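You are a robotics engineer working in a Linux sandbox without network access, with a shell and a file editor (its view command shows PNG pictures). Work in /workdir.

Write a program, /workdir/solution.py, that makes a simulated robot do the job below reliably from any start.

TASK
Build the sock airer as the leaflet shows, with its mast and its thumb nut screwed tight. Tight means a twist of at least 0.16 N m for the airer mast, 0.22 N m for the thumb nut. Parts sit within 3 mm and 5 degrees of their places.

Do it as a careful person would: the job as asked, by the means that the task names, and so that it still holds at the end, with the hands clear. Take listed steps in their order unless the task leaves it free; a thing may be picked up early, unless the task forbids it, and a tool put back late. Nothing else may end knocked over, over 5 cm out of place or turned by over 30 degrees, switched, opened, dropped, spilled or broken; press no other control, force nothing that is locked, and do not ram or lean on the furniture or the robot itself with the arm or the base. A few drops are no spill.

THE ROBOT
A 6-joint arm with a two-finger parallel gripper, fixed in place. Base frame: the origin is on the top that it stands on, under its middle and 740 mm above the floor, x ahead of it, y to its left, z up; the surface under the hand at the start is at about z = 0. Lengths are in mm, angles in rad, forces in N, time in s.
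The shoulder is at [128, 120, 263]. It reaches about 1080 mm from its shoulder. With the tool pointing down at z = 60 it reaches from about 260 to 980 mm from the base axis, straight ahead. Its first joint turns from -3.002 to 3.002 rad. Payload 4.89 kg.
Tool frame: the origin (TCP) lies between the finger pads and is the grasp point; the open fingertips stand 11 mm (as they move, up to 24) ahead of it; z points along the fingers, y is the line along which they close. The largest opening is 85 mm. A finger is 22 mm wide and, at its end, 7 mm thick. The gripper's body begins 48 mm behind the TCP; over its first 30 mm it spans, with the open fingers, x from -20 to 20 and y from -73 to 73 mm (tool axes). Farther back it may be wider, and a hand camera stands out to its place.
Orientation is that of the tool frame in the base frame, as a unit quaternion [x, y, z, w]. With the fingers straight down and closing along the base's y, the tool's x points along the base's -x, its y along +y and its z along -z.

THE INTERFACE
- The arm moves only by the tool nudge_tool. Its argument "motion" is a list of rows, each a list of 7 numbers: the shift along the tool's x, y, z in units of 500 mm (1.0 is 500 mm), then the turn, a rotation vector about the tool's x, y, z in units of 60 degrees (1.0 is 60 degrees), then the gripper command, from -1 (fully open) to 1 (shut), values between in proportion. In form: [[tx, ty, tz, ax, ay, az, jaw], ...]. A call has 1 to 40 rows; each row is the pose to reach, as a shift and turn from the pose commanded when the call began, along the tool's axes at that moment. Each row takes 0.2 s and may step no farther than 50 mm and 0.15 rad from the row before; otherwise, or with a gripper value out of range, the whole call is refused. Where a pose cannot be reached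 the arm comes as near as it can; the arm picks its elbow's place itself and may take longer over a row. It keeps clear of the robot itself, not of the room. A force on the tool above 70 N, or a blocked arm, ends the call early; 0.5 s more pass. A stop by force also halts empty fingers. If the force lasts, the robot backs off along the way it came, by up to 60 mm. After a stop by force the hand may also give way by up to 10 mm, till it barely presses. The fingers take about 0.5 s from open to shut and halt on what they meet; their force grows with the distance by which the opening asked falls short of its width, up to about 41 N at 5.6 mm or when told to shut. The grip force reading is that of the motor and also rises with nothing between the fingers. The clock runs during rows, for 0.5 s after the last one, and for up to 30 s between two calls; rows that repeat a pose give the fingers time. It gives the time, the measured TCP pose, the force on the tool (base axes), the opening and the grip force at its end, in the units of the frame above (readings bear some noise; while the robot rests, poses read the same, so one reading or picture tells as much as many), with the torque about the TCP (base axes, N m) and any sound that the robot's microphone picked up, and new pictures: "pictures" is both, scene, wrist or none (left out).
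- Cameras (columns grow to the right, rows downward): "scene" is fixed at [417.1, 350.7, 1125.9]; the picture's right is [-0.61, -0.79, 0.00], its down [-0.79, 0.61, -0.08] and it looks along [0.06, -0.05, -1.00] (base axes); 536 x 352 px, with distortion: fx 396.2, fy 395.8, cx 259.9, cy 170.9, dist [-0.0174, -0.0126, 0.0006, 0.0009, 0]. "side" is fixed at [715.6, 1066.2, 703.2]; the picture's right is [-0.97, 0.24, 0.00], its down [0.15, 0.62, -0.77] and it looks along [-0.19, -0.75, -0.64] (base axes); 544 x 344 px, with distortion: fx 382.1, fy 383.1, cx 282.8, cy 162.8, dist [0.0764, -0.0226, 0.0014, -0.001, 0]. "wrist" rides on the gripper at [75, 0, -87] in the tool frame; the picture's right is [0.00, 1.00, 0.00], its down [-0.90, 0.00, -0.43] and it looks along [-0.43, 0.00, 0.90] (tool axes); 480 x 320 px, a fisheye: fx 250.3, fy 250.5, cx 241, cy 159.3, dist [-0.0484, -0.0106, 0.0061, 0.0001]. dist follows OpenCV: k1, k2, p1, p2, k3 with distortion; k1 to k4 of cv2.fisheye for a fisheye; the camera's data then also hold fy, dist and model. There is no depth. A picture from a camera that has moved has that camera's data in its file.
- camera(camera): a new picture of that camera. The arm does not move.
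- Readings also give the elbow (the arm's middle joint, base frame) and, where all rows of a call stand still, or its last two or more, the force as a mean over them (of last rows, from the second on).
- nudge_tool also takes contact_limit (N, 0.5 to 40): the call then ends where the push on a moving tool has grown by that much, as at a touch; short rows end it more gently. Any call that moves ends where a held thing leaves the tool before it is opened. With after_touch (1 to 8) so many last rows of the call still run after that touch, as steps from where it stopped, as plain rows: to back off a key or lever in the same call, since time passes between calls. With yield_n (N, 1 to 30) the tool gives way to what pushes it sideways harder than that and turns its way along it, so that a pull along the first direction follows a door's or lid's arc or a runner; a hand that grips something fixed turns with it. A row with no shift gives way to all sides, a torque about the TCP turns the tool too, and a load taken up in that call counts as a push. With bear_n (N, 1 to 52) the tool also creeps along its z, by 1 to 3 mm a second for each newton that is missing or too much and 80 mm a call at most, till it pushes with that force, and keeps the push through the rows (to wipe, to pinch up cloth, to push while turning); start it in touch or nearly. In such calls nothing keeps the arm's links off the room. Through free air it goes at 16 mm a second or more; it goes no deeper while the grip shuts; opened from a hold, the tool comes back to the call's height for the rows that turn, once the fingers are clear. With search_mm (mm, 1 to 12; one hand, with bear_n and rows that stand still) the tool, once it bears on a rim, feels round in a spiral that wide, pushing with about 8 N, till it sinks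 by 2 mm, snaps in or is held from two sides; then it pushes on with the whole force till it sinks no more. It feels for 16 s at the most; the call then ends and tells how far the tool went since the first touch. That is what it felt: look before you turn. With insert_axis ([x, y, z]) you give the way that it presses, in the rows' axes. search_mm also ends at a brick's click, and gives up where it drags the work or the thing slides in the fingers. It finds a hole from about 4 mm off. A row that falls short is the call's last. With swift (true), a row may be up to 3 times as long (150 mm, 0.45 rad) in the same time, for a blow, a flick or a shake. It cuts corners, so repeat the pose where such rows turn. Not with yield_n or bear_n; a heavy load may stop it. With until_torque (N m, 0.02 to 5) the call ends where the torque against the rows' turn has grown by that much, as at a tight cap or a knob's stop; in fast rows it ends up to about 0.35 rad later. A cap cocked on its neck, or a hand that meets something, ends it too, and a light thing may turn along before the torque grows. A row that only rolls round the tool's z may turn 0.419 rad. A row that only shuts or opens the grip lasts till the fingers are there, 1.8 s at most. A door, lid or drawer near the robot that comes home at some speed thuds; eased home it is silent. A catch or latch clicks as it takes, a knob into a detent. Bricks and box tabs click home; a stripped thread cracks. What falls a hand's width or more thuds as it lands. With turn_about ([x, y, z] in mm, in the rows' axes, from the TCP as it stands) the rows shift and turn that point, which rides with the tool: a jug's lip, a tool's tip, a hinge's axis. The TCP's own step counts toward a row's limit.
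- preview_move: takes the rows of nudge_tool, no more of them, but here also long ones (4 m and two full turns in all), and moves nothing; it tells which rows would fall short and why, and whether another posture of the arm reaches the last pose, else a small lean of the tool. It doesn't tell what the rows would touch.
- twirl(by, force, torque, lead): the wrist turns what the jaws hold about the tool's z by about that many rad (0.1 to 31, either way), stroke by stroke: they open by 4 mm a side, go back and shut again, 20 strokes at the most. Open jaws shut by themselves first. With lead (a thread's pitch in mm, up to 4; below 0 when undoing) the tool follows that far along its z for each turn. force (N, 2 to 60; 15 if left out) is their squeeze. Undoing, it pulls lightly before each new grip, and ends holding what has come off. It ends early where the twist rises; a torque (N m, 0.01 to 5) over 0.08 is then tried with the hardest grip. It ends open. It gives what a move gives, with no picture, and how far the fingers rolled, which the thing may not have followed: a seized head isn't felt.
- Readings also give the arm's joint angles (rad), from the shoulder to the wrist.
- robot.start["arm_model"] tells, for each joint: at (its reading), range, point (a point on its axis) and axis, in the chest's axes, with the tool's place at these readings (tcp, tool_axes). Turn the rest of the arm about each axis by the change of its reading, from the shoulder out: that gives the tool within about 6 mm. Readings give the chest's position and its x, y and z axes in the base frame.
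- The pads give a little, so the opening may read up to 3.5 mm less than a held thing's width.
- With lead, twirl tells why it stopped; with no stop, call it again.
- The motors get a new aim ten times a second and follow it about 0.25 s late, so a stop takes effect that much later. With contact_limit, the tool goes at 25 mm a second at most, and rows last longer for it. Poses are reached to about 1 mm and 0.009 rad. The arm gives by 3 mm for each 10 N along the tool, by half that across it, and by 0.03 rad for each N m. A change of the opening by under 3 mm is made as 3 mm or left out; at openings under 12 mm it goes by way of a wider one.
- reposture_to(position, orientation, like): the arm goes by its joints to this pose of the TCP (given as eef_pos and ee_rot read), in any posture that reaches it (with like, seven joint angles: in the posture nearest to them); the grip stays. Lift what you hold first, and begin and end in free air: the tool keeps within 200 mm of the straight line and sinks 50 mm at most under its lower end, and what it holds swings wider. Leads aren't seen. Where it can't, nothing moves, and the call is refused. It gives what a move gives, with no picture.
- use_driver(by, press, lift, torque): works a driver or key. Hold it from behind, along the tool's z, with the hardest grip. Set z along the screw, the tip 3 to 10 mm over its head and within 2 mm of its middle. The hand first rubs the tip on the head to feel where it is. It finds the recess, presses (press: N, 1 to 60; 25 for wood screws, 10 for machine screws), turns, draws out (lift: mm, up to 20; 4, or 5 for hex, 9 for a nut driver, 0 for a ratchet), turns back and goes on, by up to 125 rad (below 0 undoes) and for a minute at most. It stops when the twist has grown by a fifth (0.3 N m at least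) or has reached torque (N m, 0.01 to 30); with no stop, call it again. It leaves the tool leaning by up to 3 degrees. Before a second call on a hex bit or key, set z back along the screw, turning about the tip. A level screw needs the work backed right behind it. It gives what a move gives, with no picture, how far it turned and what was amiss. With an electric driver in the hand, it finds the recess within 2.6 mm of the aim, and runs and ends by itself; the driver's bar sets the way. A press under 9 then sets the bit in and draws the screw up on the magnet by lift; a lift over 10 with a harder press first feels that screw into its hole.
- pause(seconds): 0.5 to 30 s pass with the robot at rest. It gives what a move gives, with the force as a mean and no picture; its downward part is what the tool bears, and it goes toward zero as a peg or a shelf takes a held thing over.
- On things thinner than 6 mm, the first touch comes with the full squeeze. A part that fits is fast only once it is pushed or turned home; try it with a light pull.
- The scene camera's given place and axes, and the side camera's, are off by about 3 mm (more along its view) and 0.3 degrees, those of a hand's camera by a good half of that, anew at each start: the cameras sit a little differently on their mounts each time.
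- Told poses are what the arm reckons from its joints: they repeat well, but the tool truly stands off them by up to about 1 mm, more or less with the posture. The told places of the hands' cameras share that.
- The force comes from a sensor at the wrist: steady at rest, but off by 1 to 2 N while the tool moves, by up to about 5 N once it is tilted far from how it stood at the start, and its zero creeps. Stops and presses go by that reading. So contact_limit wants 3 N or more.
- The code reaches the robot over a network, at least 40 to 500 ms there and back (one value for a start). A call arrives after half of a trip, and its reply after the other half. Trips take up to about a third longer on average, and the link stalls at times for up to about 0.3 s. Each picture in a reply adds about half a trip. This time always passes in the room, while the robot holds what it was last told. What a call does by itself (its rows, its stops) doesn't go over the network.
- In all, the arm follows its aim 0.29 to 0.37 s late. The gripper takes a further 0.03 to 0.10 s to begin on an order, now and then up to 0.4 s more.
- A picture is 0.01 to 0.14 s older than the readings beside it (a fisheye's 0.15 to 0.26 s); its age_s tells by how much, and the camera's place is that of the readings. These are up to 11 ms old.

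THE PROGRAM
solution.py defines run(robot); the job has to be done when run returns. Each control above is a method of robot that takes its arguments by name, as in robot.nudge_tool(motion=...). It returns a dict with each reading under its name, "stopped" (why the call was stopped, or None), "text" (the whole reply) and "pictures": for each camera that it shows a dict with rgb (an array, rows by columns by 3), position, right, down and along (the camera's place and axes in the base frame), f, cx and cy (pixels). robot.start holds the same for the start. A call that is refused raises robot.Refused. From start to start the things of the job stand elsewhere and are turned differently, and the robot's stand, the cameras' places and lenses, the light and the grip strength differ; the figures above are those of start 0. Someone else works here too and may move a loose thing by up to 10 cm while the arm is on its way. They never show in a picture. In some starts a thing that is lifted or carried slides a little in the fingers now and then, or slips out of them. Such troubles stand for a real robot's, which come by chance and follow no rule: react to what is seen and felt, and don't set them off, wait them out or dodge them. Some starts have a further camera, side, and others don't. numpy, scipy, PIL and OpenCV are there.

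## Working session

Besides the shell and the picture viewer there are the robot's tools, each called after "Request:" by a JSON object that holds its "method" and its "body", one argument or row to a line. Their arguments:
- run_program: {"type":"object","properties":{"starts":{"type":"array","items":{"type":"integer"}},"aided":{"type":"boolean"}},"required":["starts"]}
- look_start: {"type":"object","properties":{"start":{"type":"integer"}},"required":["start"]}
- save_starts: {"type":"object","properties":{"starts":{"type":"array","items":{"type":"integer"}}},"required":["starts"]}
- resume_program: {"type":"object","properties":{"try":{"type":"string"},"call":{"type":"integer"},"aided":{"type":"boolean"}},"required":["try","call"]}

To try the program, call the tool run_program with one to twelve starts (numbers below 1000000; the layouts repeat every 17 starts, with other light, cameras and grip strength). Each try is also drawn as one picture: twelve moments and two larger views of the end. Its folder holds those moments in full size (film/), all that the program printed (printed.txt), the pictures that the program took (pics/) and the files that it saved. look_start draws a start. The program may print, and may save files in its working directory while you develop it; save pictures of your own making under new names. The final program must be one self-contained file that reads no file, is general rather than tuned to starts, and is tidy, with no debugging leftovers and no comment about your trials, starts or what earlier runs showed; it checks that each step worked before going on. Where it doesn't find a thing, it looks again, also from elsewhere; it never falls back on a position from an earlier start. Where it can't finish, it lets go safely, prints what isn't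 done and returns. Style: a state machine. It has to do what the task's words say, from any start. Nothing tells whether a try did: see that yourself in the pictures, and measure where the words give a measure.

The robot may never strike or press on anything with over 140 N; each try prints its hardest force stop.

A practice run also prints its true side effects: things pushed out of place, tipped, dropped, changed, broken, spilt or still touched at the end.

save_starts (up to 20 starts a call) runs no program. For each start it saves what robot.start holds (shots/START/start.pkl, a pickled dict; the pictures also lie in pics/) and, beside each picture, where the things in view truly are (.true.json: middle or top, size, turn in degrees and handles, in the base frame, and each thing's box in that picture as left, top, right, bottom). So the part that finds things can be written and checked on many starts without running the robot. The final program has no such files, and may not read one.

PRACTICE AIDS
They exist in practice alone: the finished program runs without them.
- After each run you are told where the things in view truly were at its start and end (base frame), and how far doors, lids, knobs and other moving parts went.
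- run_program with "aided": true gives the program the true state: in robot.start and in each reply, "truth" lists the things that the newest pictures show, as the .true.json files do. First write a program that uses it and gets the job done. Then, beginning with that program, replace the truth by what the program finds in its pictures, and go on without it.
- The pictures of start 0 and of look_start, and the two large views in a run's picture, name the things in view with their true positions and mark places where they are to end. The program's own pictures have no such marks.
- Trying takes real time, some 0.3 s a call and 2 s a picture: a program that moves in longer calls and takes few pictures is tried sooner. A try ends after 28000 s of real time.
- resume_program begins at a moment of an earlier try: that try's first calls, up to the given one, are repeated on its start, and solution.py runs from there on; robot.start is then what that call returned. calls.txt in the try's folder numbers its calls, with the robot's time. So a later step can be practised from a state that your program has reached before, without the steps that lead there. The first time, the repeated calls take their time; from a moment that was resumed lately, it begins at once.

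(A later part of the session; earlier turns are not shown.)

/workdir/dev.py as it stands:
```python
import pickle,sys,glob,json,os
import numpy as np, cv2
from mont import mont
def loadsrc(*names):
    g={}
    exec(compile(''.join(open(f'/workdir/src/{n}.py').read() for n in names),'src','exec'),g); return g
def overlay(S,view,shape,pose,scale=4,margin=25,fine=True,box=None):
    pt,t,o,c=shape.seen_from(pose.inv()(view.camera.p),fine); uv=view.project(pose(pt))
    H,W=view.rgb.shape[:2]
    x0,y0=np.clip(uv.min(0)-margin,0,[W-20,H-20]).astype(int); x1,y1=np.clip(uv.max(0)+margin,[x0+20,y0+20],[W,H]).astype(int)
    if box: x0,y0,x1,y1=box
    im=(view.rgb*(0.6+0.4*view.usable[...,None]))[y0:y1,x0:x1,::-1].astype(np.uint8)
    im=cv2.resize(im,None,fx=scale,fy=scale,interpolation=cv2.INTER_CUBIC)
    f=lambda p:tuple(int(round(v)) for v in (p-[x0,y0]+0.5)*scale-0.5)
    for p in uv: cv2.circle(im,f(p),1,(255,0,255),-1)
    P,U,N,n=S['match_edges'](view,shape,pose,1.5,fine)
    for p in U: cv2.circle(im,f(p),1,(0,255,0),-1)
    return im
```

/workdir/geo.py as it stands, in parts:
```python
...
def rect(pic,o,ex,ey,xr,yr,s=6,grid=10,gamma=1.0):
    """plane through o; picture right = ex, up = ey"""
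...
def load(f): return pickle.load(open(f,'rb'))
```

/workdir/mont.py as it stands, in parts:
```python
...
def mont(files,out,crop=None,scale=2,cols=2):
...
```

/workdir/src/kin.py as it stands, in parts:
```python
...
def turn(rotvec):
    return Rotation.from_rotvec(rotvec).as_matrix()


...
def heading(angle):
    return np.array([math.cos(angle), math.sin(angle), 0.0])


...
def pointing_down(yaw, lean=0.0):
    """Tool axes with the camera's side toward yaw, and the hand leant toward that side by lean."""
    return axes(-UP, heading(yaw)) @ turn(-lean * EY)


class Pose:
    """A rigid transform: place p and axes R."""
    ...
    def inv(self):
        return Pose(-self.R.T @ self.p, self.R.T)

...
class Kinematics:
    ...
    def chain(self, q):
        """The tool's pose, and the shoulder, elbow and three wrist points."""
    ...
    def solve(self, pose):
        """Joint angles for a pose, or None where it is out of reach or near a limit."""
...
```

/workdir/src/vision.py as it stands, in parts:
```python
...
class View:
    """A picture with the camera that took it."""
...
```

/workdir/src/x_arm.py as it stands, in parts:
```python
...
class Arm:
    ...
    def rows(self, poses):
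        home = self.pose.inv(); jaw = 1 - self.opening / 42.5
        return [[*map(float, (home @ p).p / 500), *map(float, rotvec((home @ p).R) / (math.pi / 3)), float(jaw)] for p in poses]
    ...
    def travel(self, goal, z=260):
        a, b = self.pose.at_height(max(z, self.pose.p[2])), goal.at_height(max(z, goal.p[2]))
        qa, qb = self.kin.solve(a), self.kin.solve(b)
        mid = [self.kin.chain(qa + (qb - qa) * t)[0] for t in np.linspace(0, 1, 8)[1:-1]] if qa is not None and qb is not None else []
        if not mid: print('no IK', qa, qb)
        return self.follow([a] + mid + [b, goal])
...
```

View /workdir/v/a.png

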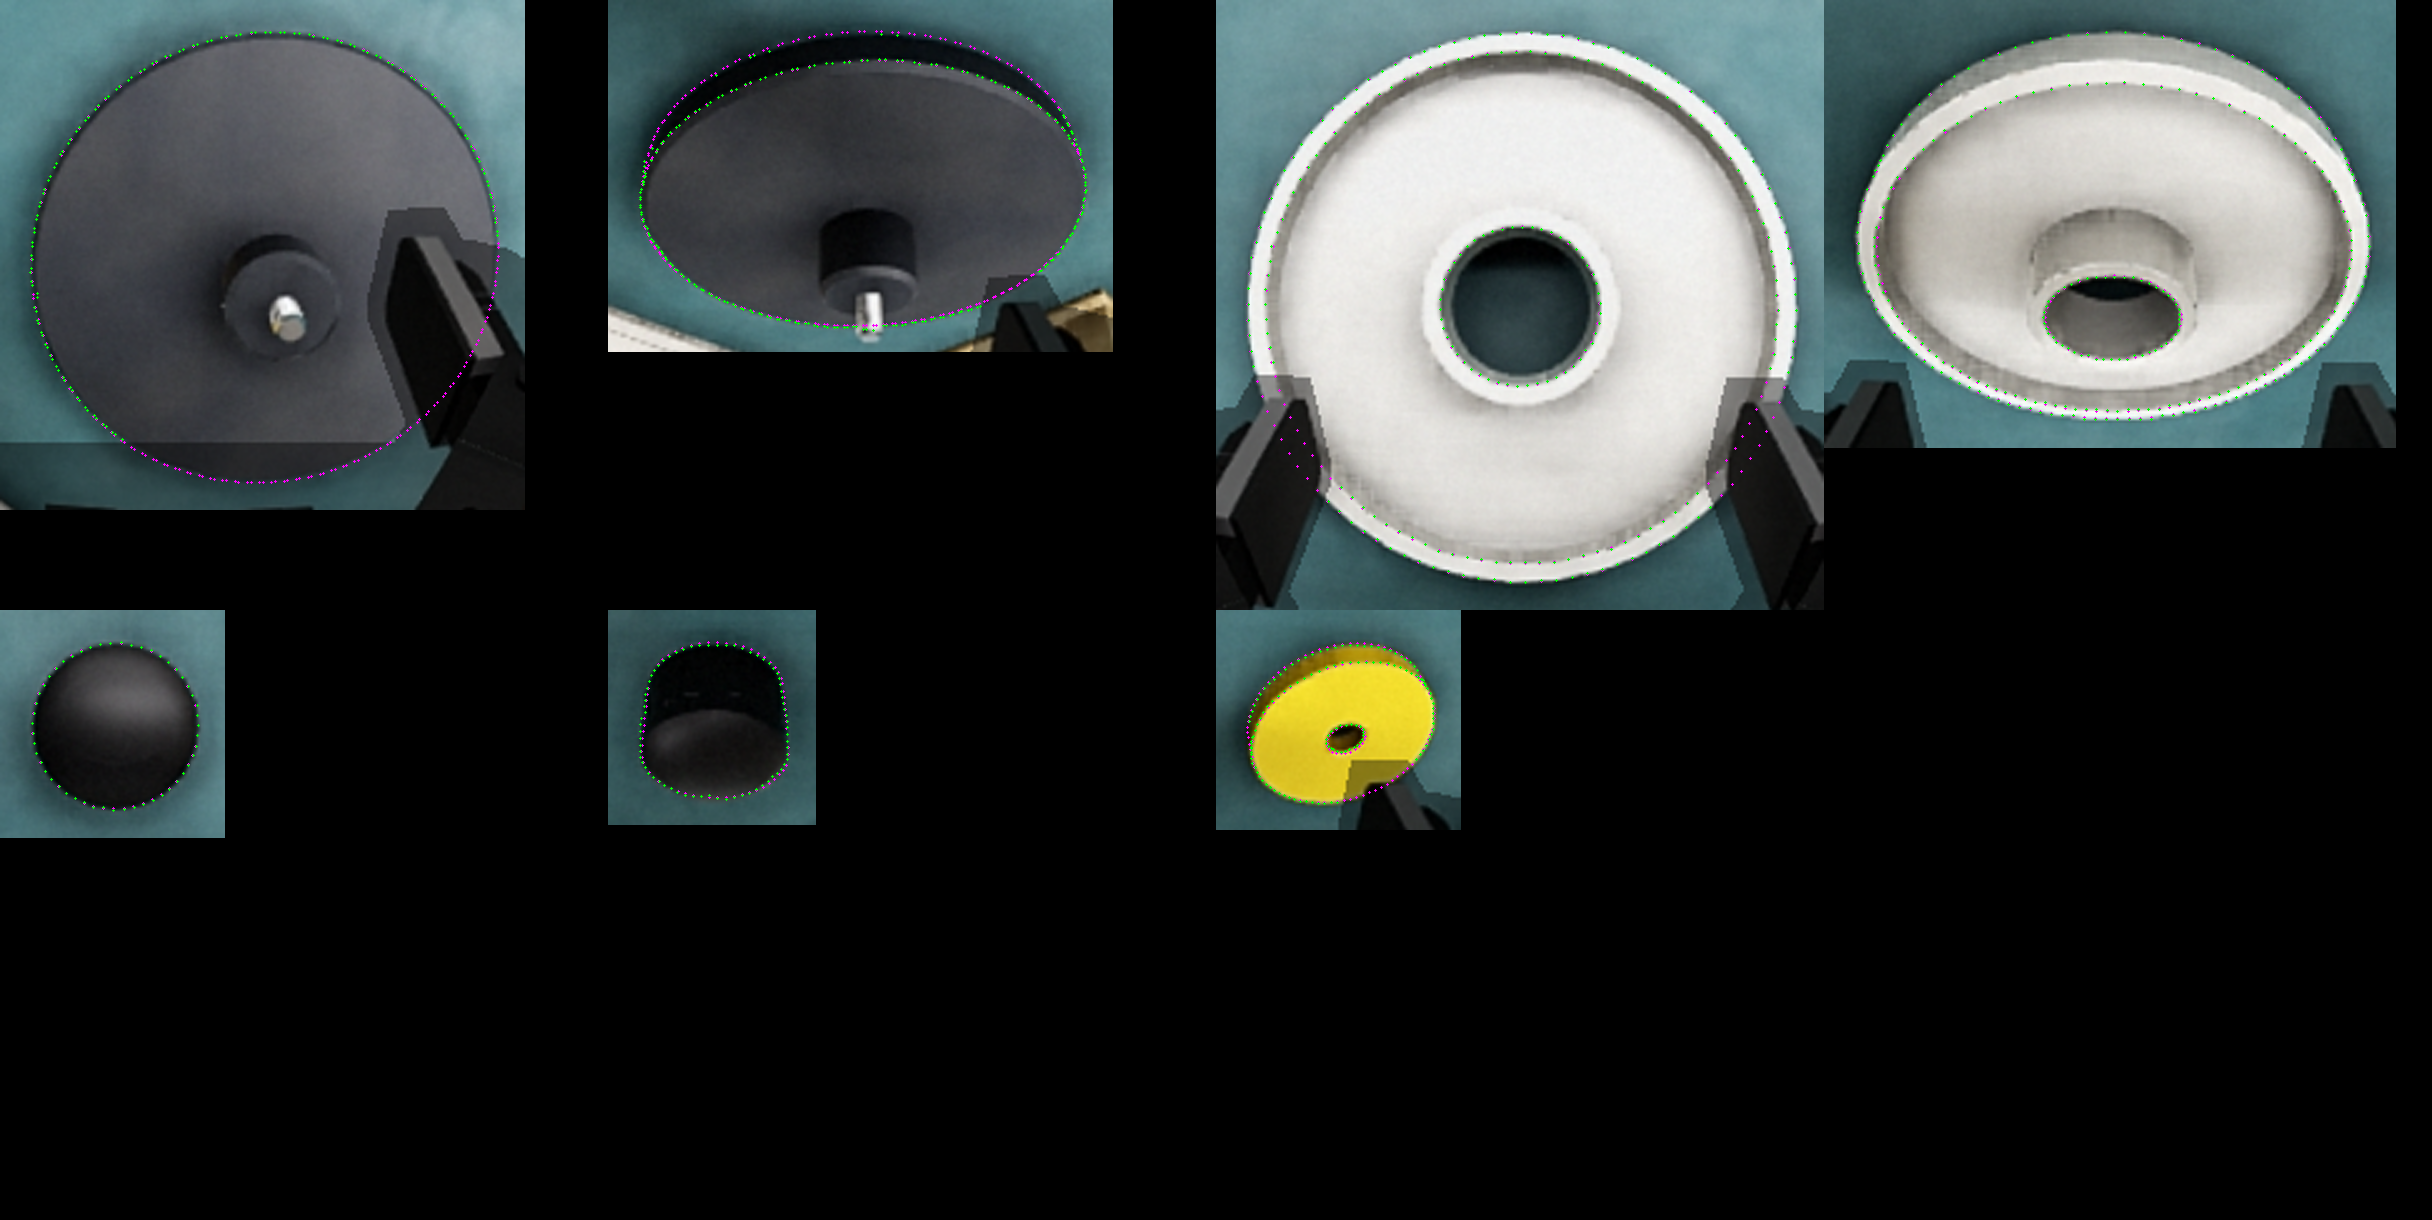

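View /workdir/v/b.png

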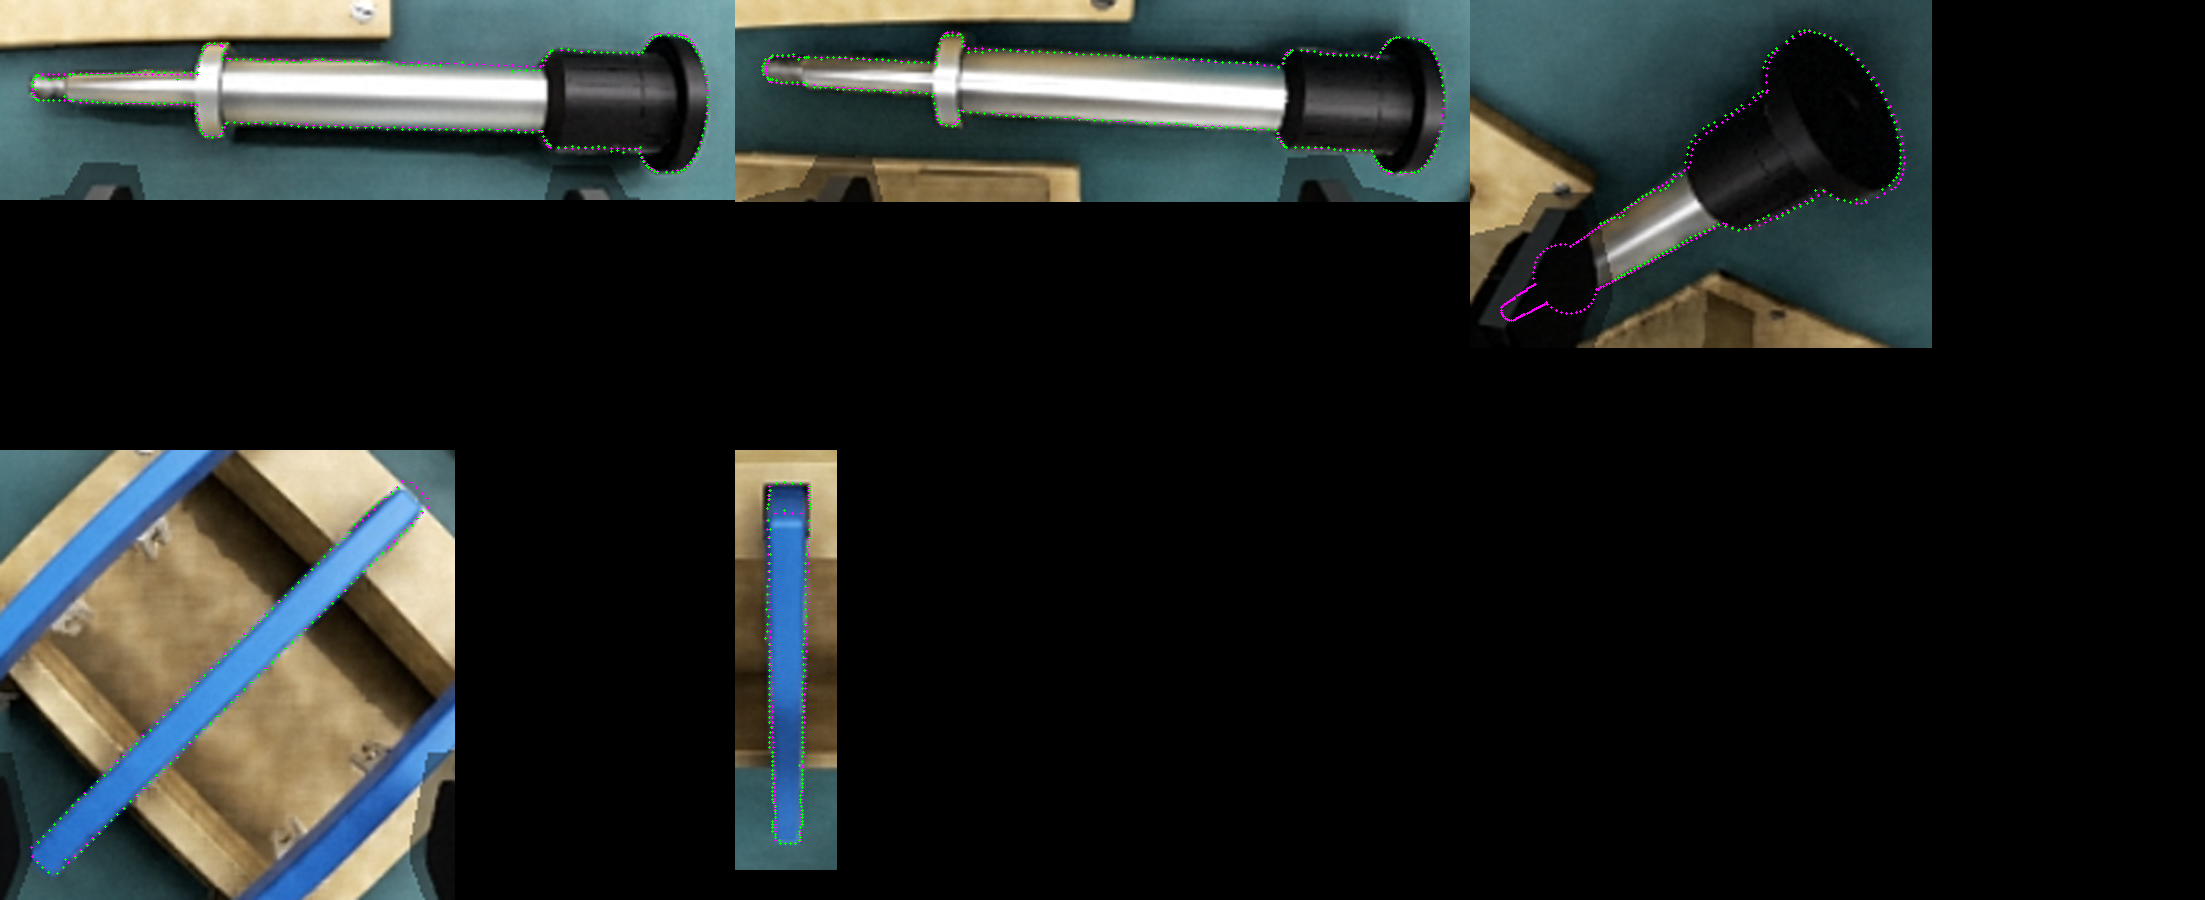

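```bash
cd /workdir
python3 - <<'EOF'
from dev import *
S=loadsrc('kin','vision'); globals().update(S)
ims=[]
import geo
for s in range(17):
    d=pickle.load(open(f'shots/{s}/start.pkl','rb')); T=Pose(d['eef_pos'],Rotation.from_quat(d['ee_rot']).as_matrix()); p=d['pictures']['wrist']
    v=View(p); m=T.inv()@v.told
    arms=[t for t in json.load(open(f'shots/{s}/pics/000_scene.true.json'))['things']+json.load(open(f'shots/{s}/pics/000_side.true.json'))['things'] if t['name']=='airer arm']
    arms=list({tuple(t['centre']):t for t in arms}.values()); c=np.mean([t['centre'] for t in arms],0); a=np.radians(arms[0]['yaw'])
    print(s,m.p.round(1),m.R[:,2].round(3),p['f'],p['cx'],p['cy'],p['rgb'].shape,p['model'],d['pictures']['scene']['model'],d['pictures']['scene']['f'])
    if s in (0,1,2,3,5,6,7,12,13,14,15,16): ims.append(geo.rect(d['pictures']['scene'],[c[0],c[1],8],heading(a-math.pi/2),heading(a),(130,430),(-240,90),1.0,50))
mont(ims,'v/a.png',None,1,6)
EOF
cat > ex7.py <<'EOF'
def run(robot):
    a=Arm(robot); k=a.kin
    a.travel(Pose([450,0,260],pointing_down(math.pi)))
    r=robot.preview_move(motion=a.rows([Pose([400,0,100],pointing_down(math.pi)),Pose([230,0,40],pointing_down(math.pi)),Pose([400,0,100],pointing_down(math.pi))])); print(r)
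    r=robot.preview_move(motion=a.rows([Pose([400,0,100],pointing_down(math.pi))])); print(r)
    rng=np.random.default_rng(0); out=[]
    while len(out)<400:
        b=rng.uniform(-1.9,1.2); rad=rng.uniform(150,480); p=np.array([60,0,0])+rad*heading(b)+[0,0,rng.choice([25,25,80,200])]
        R=turn(rng.uniform(0,0.9)*heading(rng.uniform(-3.2,3.2)))@pointing_down(rng.uniform(-3.14,3.14)); g=Pose(p,R); q=k.solve(g)
        if q is None or (-150<p[0]<180 and -240<p[1]<150): continue
        qs=[a.q+(q-a.q)*t for t in (0.25,0.5,0.75)]
        path=[k.chain(x)[0] for x in qs]+[g]
        try: r=robot.preview_move(motion=a.rows(path)); out.append((p,R,q,r['text']))
        except robot.Refused as e: print('refused',e); out.append((p,R,q,'refused'))
    pickle.dump(out,open('prev.pkl','wb'))
EOF
cat src/kin.py src/x_arm.py ex7.py > solution.py
```

```text
0 [ 74.1   0.1 -86.7] [-0.431  0.     0.902] 250.3 241.0 159.3 (320, 480, 3) fisheye radial 396.2
1 [ 76.3  -1.1 -86.8] [-0.428  0.001  0.904] 250.3 241.0 159.3 (320, 480, 3) fisheye radial 295.9
2 [ 74.5   1.  -86.5] [-0.432 -0.001  0.902] 250.3 241.0 159.3 (320, 480, 3) fisheye radial 474.3
3 [ 74.1   0.9 -86.7] [-0.432 -0.001  0.902] 250.3 241.0 159.3 (320, 480, 3) fisheye radial 458.2
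4 [ 76.4  -0.7 -86.6] [-0.432  0.     0.902] 250.3 241.0 159.3 (320, 480, 3) fisheye radial 417.6
5 [ 75.3   1.3 -86.7] [-0.432 -0.     0.902] 250.3 241.0 159.3 (320, 480, 3) fisheye radial 373.3
6 [ 75.5  -1.5 -86.4] [-0.431  0.001  0.902] 250.3 241.0 159.3 (320, 480, 3) fisheye radial 432.4
7 [ 74.2  -0.6 -87. ] [-0.43  -0.     0.903] 250.3 241.0 159.3 (320, 480, 3) fisheye radial 474.3
8 [ 73.6  -0.5 -86.6] [-0.431  0.002  0.902] 250.3 241.0 159.3 (320, 480, 3) fisheye radial 423.6
9 [ 75.4  -1.4 -86.8] [-0.43   0.002  0.903] 250.3 241.0 159.3 (320, 480, 3) fisheye radial 396.6
10 [ 74.2  -0.6 -86.8] [-0.43  -0.001  0.903] 250.3 241.0 159.3 (320, 480, 3) fisheye radial 313.2
11 [ 74.3   0.6 -86.8] [-0.43   0.     0.903] 250.3 241.0 159.3 (320, 480, 3) fisheye radial 354.5
12 [ 74.4   1.6 -86.8] [-0.432  0.002  0.902] 250.3 241.0 159.3 (320, 480, 3) fisheye radial 337.4
13 [ 77.8  -0.8 -85.8] [-0.431 -0.001  0.902] 250.3 241.0 159.3 (320, 480, 3) fisheye radial 445.5
14 [ 75.4  -1.1 -86.7] [-0.432  0.001  0.902] 250.3 241.0 159.3 (320, 480, 3) fisheye radial 474.3
15 [ 73.8  -0.7 -86.2] [-0.429  0.     0.903] 250.3 241.0 159.3 (320, 480, 3) fisheye radial 325.5
16 [ 75.5  -1.  -86.5] [-0.428  0.001  0.904] 250.3 241.0 159.3 (320, 480, 3) fisheye radial 414.3
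```

Request:
{"method": "run_program", "body": {
  "starts": [2],
  "aided": true
}}

```text
start 2: the program ran to its end; ended at 119 s after 403 calls; force stops 0; side effects: none; picture: runs/010_start2/film.png
truly, at the start (base frame, mm): airer foot middle [681.0, 213.0, 25.0], turned 77.0 degrees; drip dish middle [439.0, 309.0, 11.0], turned -110.0 degrees; slotted crown middle [713.0, 552.0, 12.0], turned -4.0 degrees; airer arm middle [879.0, 361.0, 34.0], turned -45.0 degrees; airer arm middle [849.0, 332.0, 34.0], turned -45.0 degrees; airer arm middle [820.0, 302.0, 34.0], turned -45.0 degrees; airer arm middle [511.0, -6.0, 34.0], turned -45.0 degrees; airer arm middle [482.0, -36.0, 34.0], turned -45.0 degrees; airer arm middle [452.0, -66.0, 34.0], turned -45.0 degrees; locking disc middle [618.0, 44.0, 4.0], turned -134.0 degrees; airer mast middle [457.0, 98.0, 15.0], turned -136.0 degrees; thumb nut middle [337.0, 205.0, 13.0], turned -46.0 degrees; wool rinse flask cap middle [512.0, -330.0, 177.0], turned -133.0 degrees; wool rinse flask middle [512.0, -330.0, 93.0], turned -133.0 degrees; washing line carton middle [419.0, -424.0, 40.0], turned -133.0 degrees; sock airer leaflet middle [807.0, 3.0, 133.0], turned -134.0 degrees
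truly, at the end (base frame, mm): airer foot middle [681.0, 213.0, 25.0], turned 77.0 degrees; drip dish middle [439.0, 309.0, 11.0], turned -110.0 degrees; slotted crown middle [713.0, 552.0, 12.0], turned -4.0 degrees; airer arm middle [879.0, 361.0, 34.0], turned -45.0 degrees; airer arm middle [849.0, 332.0, 34.0], turned -45.0 degrees; airer arm middle [820.0, 302.0, 34.0], turned -45.0 degrees; airer arm middle [511.0, -6.0, 34.0], turned -45.0 degrees; airer arm middle [482.0, -36.0, 34.0], turned -45.0 degrees; airer arm middle [452.0, -66.0, 34.0], turned -45.0 degrees; locking disc middle [618.0, 44.0, 4.0], turned -134.0 degrees; airer mast middle [457.0, 98.0, 15.0], turned -136.0 degrees; thumb nut middle [337.0, 205.0, 13.0], turned -46.0 degrees; wool rinse flask cap middle [512.0, -330.0, 177.0], turned -133.0 degrees; wool rinse flask middle [512.0, -330.0, 93.0], turned -133.0 degrees; sock airer leaflet middle [807.0, 3.0, 133.0], turned -134.0 degrees
name': 'wool rinse flask', 'centre': [512.0, -330.0, 93.0], 'size': [86.0, 60.0, 185.0], 'yaw': -133.0, 'tilt': 0, 'foot_top_z': [0.0, 185.0]}, {'name': 'sock airer leaflet', 'centre': [807.0, 3.0, 133.0], 'size': [420.0, 193.0, 265.0], 'yaw': -134.0, 'tilt': 0, 'foot_top_z': [0.0, 265.0]}], 'pictures': {}}
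{'stopped': None, 'text': 'every row is in reach', 'every row is in reach': '', 'truth': [{'name': 'airer foot', 'centre': [681.0, 213.0, 25.0], 'size': [150.0, 150.0, 50.0], 'yaw': 77.0, 'tilt': 0, 'foot_top_z': [0.0, 51.0]}, {'name': 'drip dish', 'centre': [439.0, 309.0, 11.0], 'size': [132.0, 132.0, 22.0], 'yaw': -110.0, 'tilt': 0, 'foot_top_z': [0.0, 22.0]}, {'name': 'slotted crown', 'centre': [713.0, 552.0, 12.0], 'size': [57.0, 58.0, 24.0], 'yaw': -4.0, 'tilt': 0, 'foot_top_z': [0.0, 24.0]}, {'name': 'airer arm', 'centre': [879.0, 361.0, 34.0], 'size': [118.0, 8.0, 41.0], 'yaw': -45.0, 'tilt': 0, 'foot_top_z': [13.0, 54.0]}, {'name': 'airer arm', 'centre': [849.0, 332.0, 34.0], 'size': [118.0, 8.0, 41.0], 'yaw': -45.0, 'tilt': 0, 'foot_top_z': [13.0, 54.0]}, {'name': 'airer arm', 'centre': [820.0, 302.0, 34.0], 'size': [118.0, 8.0, 41.0], 'yaw': -45.0, 'tilt': 0, 'foot_top_z': [13.0, 54.0]}, {'name': 'airer arm', 'centre': [511.0, -6.0, 34.0], 'size': [118.0, 8.0, 41.0], 'yaw': -45.0, 'tilt': 0, 'foot_top_z': [13.0, 54.0]}, {'name': 'airer arm', 'centre': [482.0, -36.0, 34.0], 'size': [118.0, 8.0, 41.0], 'yaw': -45.0, 'tilt': 0, 'foot_top_z': [13.0, 54.0]}, {'name': 'airer arm', 'centre': [452.0, -66.0, 34.0], 'size': [118.0, 8.0, 41.0], 'yaw': -45.0, 'tilt': 0, 'foot_top_z': [13.0, 54.0]}, {'name': 'locking disc', 'centre': [618.0, 44.0, 4.0], 'size': [54.0, 54.0, 8.0], 'yaw': -134.0, 'tilt': 0, 'foot_top_z': [0.0, 8.0]}, {'name': 'airer mast', 'centre': [457.0, 98.0, 15.0], 'size': [40.0, 40.0, 194.0], 'yaw': -136.0, 'tilt': 93, 'foot_top_z': [-10.0, 40.0]}, {'name': 'thumb nut', 'centre': [337.0, 205.0, 13.0], 'size': [34.0, 34.0, 25.0], 'yaw': -46.0, 'tilt': 0, 'foot_top_z': [0.0, 25.0]}, {'name': 'wool rinse flask cap', 'centre': [512.0, -330.0, 177.0], 'size':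 [40.0, 36.0, 26.0], 'yaw': -133.0, 'tilt': 0, 'foot_top_z': [164.0, 190.0]}, {'name': 'wool rinse flask', 'centre': [512.0, -330.0, 93.0], 'size': [86.0, 60.0, 185.0], 'yaw': -133.0, 'tilt': 0, 'foot_top_z': [0.0, 185.0]}, {'name': 'sock airer leaflet', 'centre': [807.0, 3.0, 133.0], 'size': [420.0, 193.0, 265.0], 'yaw': -134.0, 'tilt': 0, 'foot_top_z': [0.0, 265.0]}], 'pictures': {}}
```

View /workdir/v/a.png

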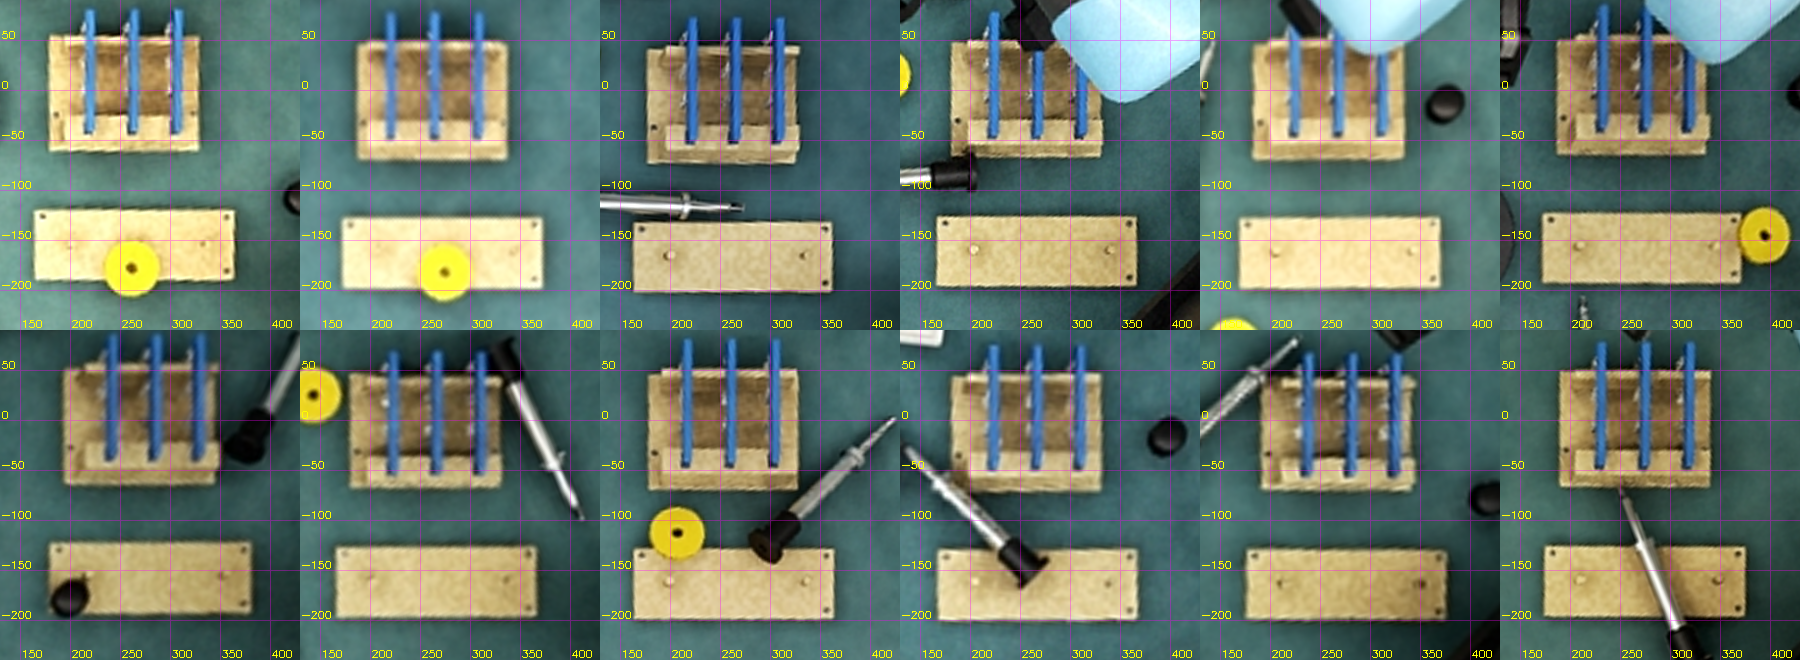

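```bash
cd /workdir && ls && ls src runs && cat src/kin.py
```

```text
dev.py
ex1.py
ex2.py
ex3.py
ex4.py
ex5.py
ex6.py
ex7.py
geo.py
lib0.py
mont.py
pics
runs
shots
solution.py
src
start0
t1.py
t2.py
v
runs:
002_start2
003_start2
004_start2
005_start2
006_start2
007_start2
008_start2
009_start2
010_start2

src:
kin.py
vision.py
x_arm.py
x_model.py
import math
from dataclasses import dataclass, field

import cv2
import numpy as np
from scipy import ndimage
from scipy.optimize import least_squares
from scipy.spatial.transform import Rotation

EX, EY, UP = np.eye(3)


# ---------------------------------------------------------------- geometry

def unit(v):
    v = np.asarray(v, float)
    return v / np.linalg.norm(v)


def turn(rotvec):
    return Rotation.from_rotvec(rotvec).as_matrix()


def rotvec(matrix):
    return Rotation.from_matrix(matrix).as_rotvec()


def heading(angle):
    return np.array([math.cos(angle), math.sin(angle), 0.0])


def bearing(v):
    return math.atan2(v[1], v[0])


def wrap(angle, period=2 * math.pi):
    return (angle + period / 2) % period - period / 2


def axes(z, x_hint):
    """Rotation whose z is given and whose x lies as near to x_hint as it can."""
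    z = unit(z)
    x = unit(x_hint - z * (x_hint @ z))
    return np.column_stack([x, np.cross(z, x), z])


def pointing_down(yaw, lean=0.0):
    """Tool axes with the camera's side toward yaw, and the hand leant toward that side by lean."""
    return axes(-UP, heading(yaw)) @ turn(-lean * EY)


class Pose:
    """A rigid transform: place p and axes R."""

    def __init__(self, p=(0.0, 0.0, 0.0), R=np.eye(3)):
        self.p, self.R = np.array(p, float), np.array(R, float)

    def __matmul__(self, other):
        return Pose(self.p + self.R @ other.p, self.R @ other.R)

    def __call__(self, points):
        return np.asarray(points, float) @ self.R.T + self.p

    def inv(self):
        return Pose(-self.R.T @ self.p, self.R.T)

    def shifted(self, by):
        return Pose(self.p + by, self.R)

    def at_height(self, z):
        return Pose((self.p[0], self.p[1], z), self.R)

    def toward(self, other, t):
        return Pose(self.p + t * (other.p - self.p), self.R @ turn(t * rotvec(self.R.T @ other.R)))

    def gap(self, other):
        """Distance and angle to another pose."""
        return np.linalg.norm(other.p - self.p), np.linalg.norm(rotvec(self.R.T @ other.R))


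class Kinematics:
    """Closed-form model of the arm, elbow up, in the posture family that it starts in."""

    def __init__(self, start):
        model, used = start["arm_model"], [0, 1, 3, 4, 5, 6]
        point = np.array(model["point"])[used]
        side = np.array(model["axis"][1])
        self.range = np.array(model["range"])[used]
        self.origin = np.array(start["chest position"]) + point[0]
        flat = point - np.outer(point @ side, side)
        self.upper, self.fore, _, self.wrist = np.linalg.norm(np.diff(flat[1:], axis=0), axis=1)[[0, 1, 2, 3]]
        self.offset = (point[5] - point[0]) @ side
        self.wrist = math.sqrt(np.sum((flat[5] - flat[4]) ** 2) - ((point[5] - point[4]) @ model["axis"][6]) ** 2)
        self.tool = (np.array(model["tcp"]) - point[4]) @ model["axis"][6]

    def chain(self, q):
        """The tool's pose, and the shoulder, elbow and three wrist points."""
        out, side = heading(q[0]), heading(q[0] + math.pi / 2)
        elbow = self.origin + self.upper * (math.sin(q[1]) * out + math.cos(q[1]) * UP)
        wrist1 = elbow + self.fore * (math.sin(q[1] + q[2]) * out + math.cos(q[1] + q[2]) * UP)
        pitch = q[1] + q[2] - q[3]
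        link = math.cos(pitch) * out - math.sin(pitch) * UP
        wrist2 = wrist1 + self.offset * side
        wrist3 = wrist2 + self.wrist * link
        z = math.cos(q[4]) * side - math.sin(q[4]) * (math.sin(pitch) * out + math.cos(pitch) * UP)
        x = -link * math.cos(q[5]) - np.cross(z, link) * math.sin(q[5])
        pose = Pose(wrist3 + self.tool * z, np.column_stack([x, np.cross(z, x), z]))
        return pose, (self.origin, elbow, wrist1, wrist2, wrist3)

    def solve(self, pose):
        """Joint angles for a pose, or None where it is out of reach or near a limit."""
        z = pose.R[:, 2]
        centre = pose.p - self.tool * z - self.origin
        radius = math.hypot(centre[0], centre[1])
        if radius < self.offset + 40:
            return None
        q0 = bearing(centre) - math.asin(self.offset / radius)
        out, side = heading(q0), heading(q0 + math.pi / 2)
        q4 = math.acos(np.clip(z @ side, -1, 1))
        pitch = math.atan2(-z @ out, -z[2])
        link = math.cos(pitch) * out - math.sin(pitch) * UP
        wrist1 = centre - self.wrist * link
        a, b = wrist1 @ out, wrist1[2]
        bend = (a * a + b * b - self.upper ** 2 - self.fore ** 2) / (2 * self.upper * self.fore)
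        if abs(bend) >= 1:
            return None
        q2 = math.acos(bend)
        q1 = math.atan2(a, b) - math.atan2(self.fore * math.sin(q2), self.upper + self.fore * bend)
        x = pose.R[:, 0]
        q = np.array([q0, q1, q2, q1 + q2 - pitch, q4, math.atan2(-np.cross(z, link) @ x, -link @ x)])
        inside = np.all(q > self.range[:, 0] + 0.06) and np.all(q < self.range[:, 1] - 0.06)
        return q if inside and q2 > 0.25 and math.sin(q4) > 0.3 else None
```

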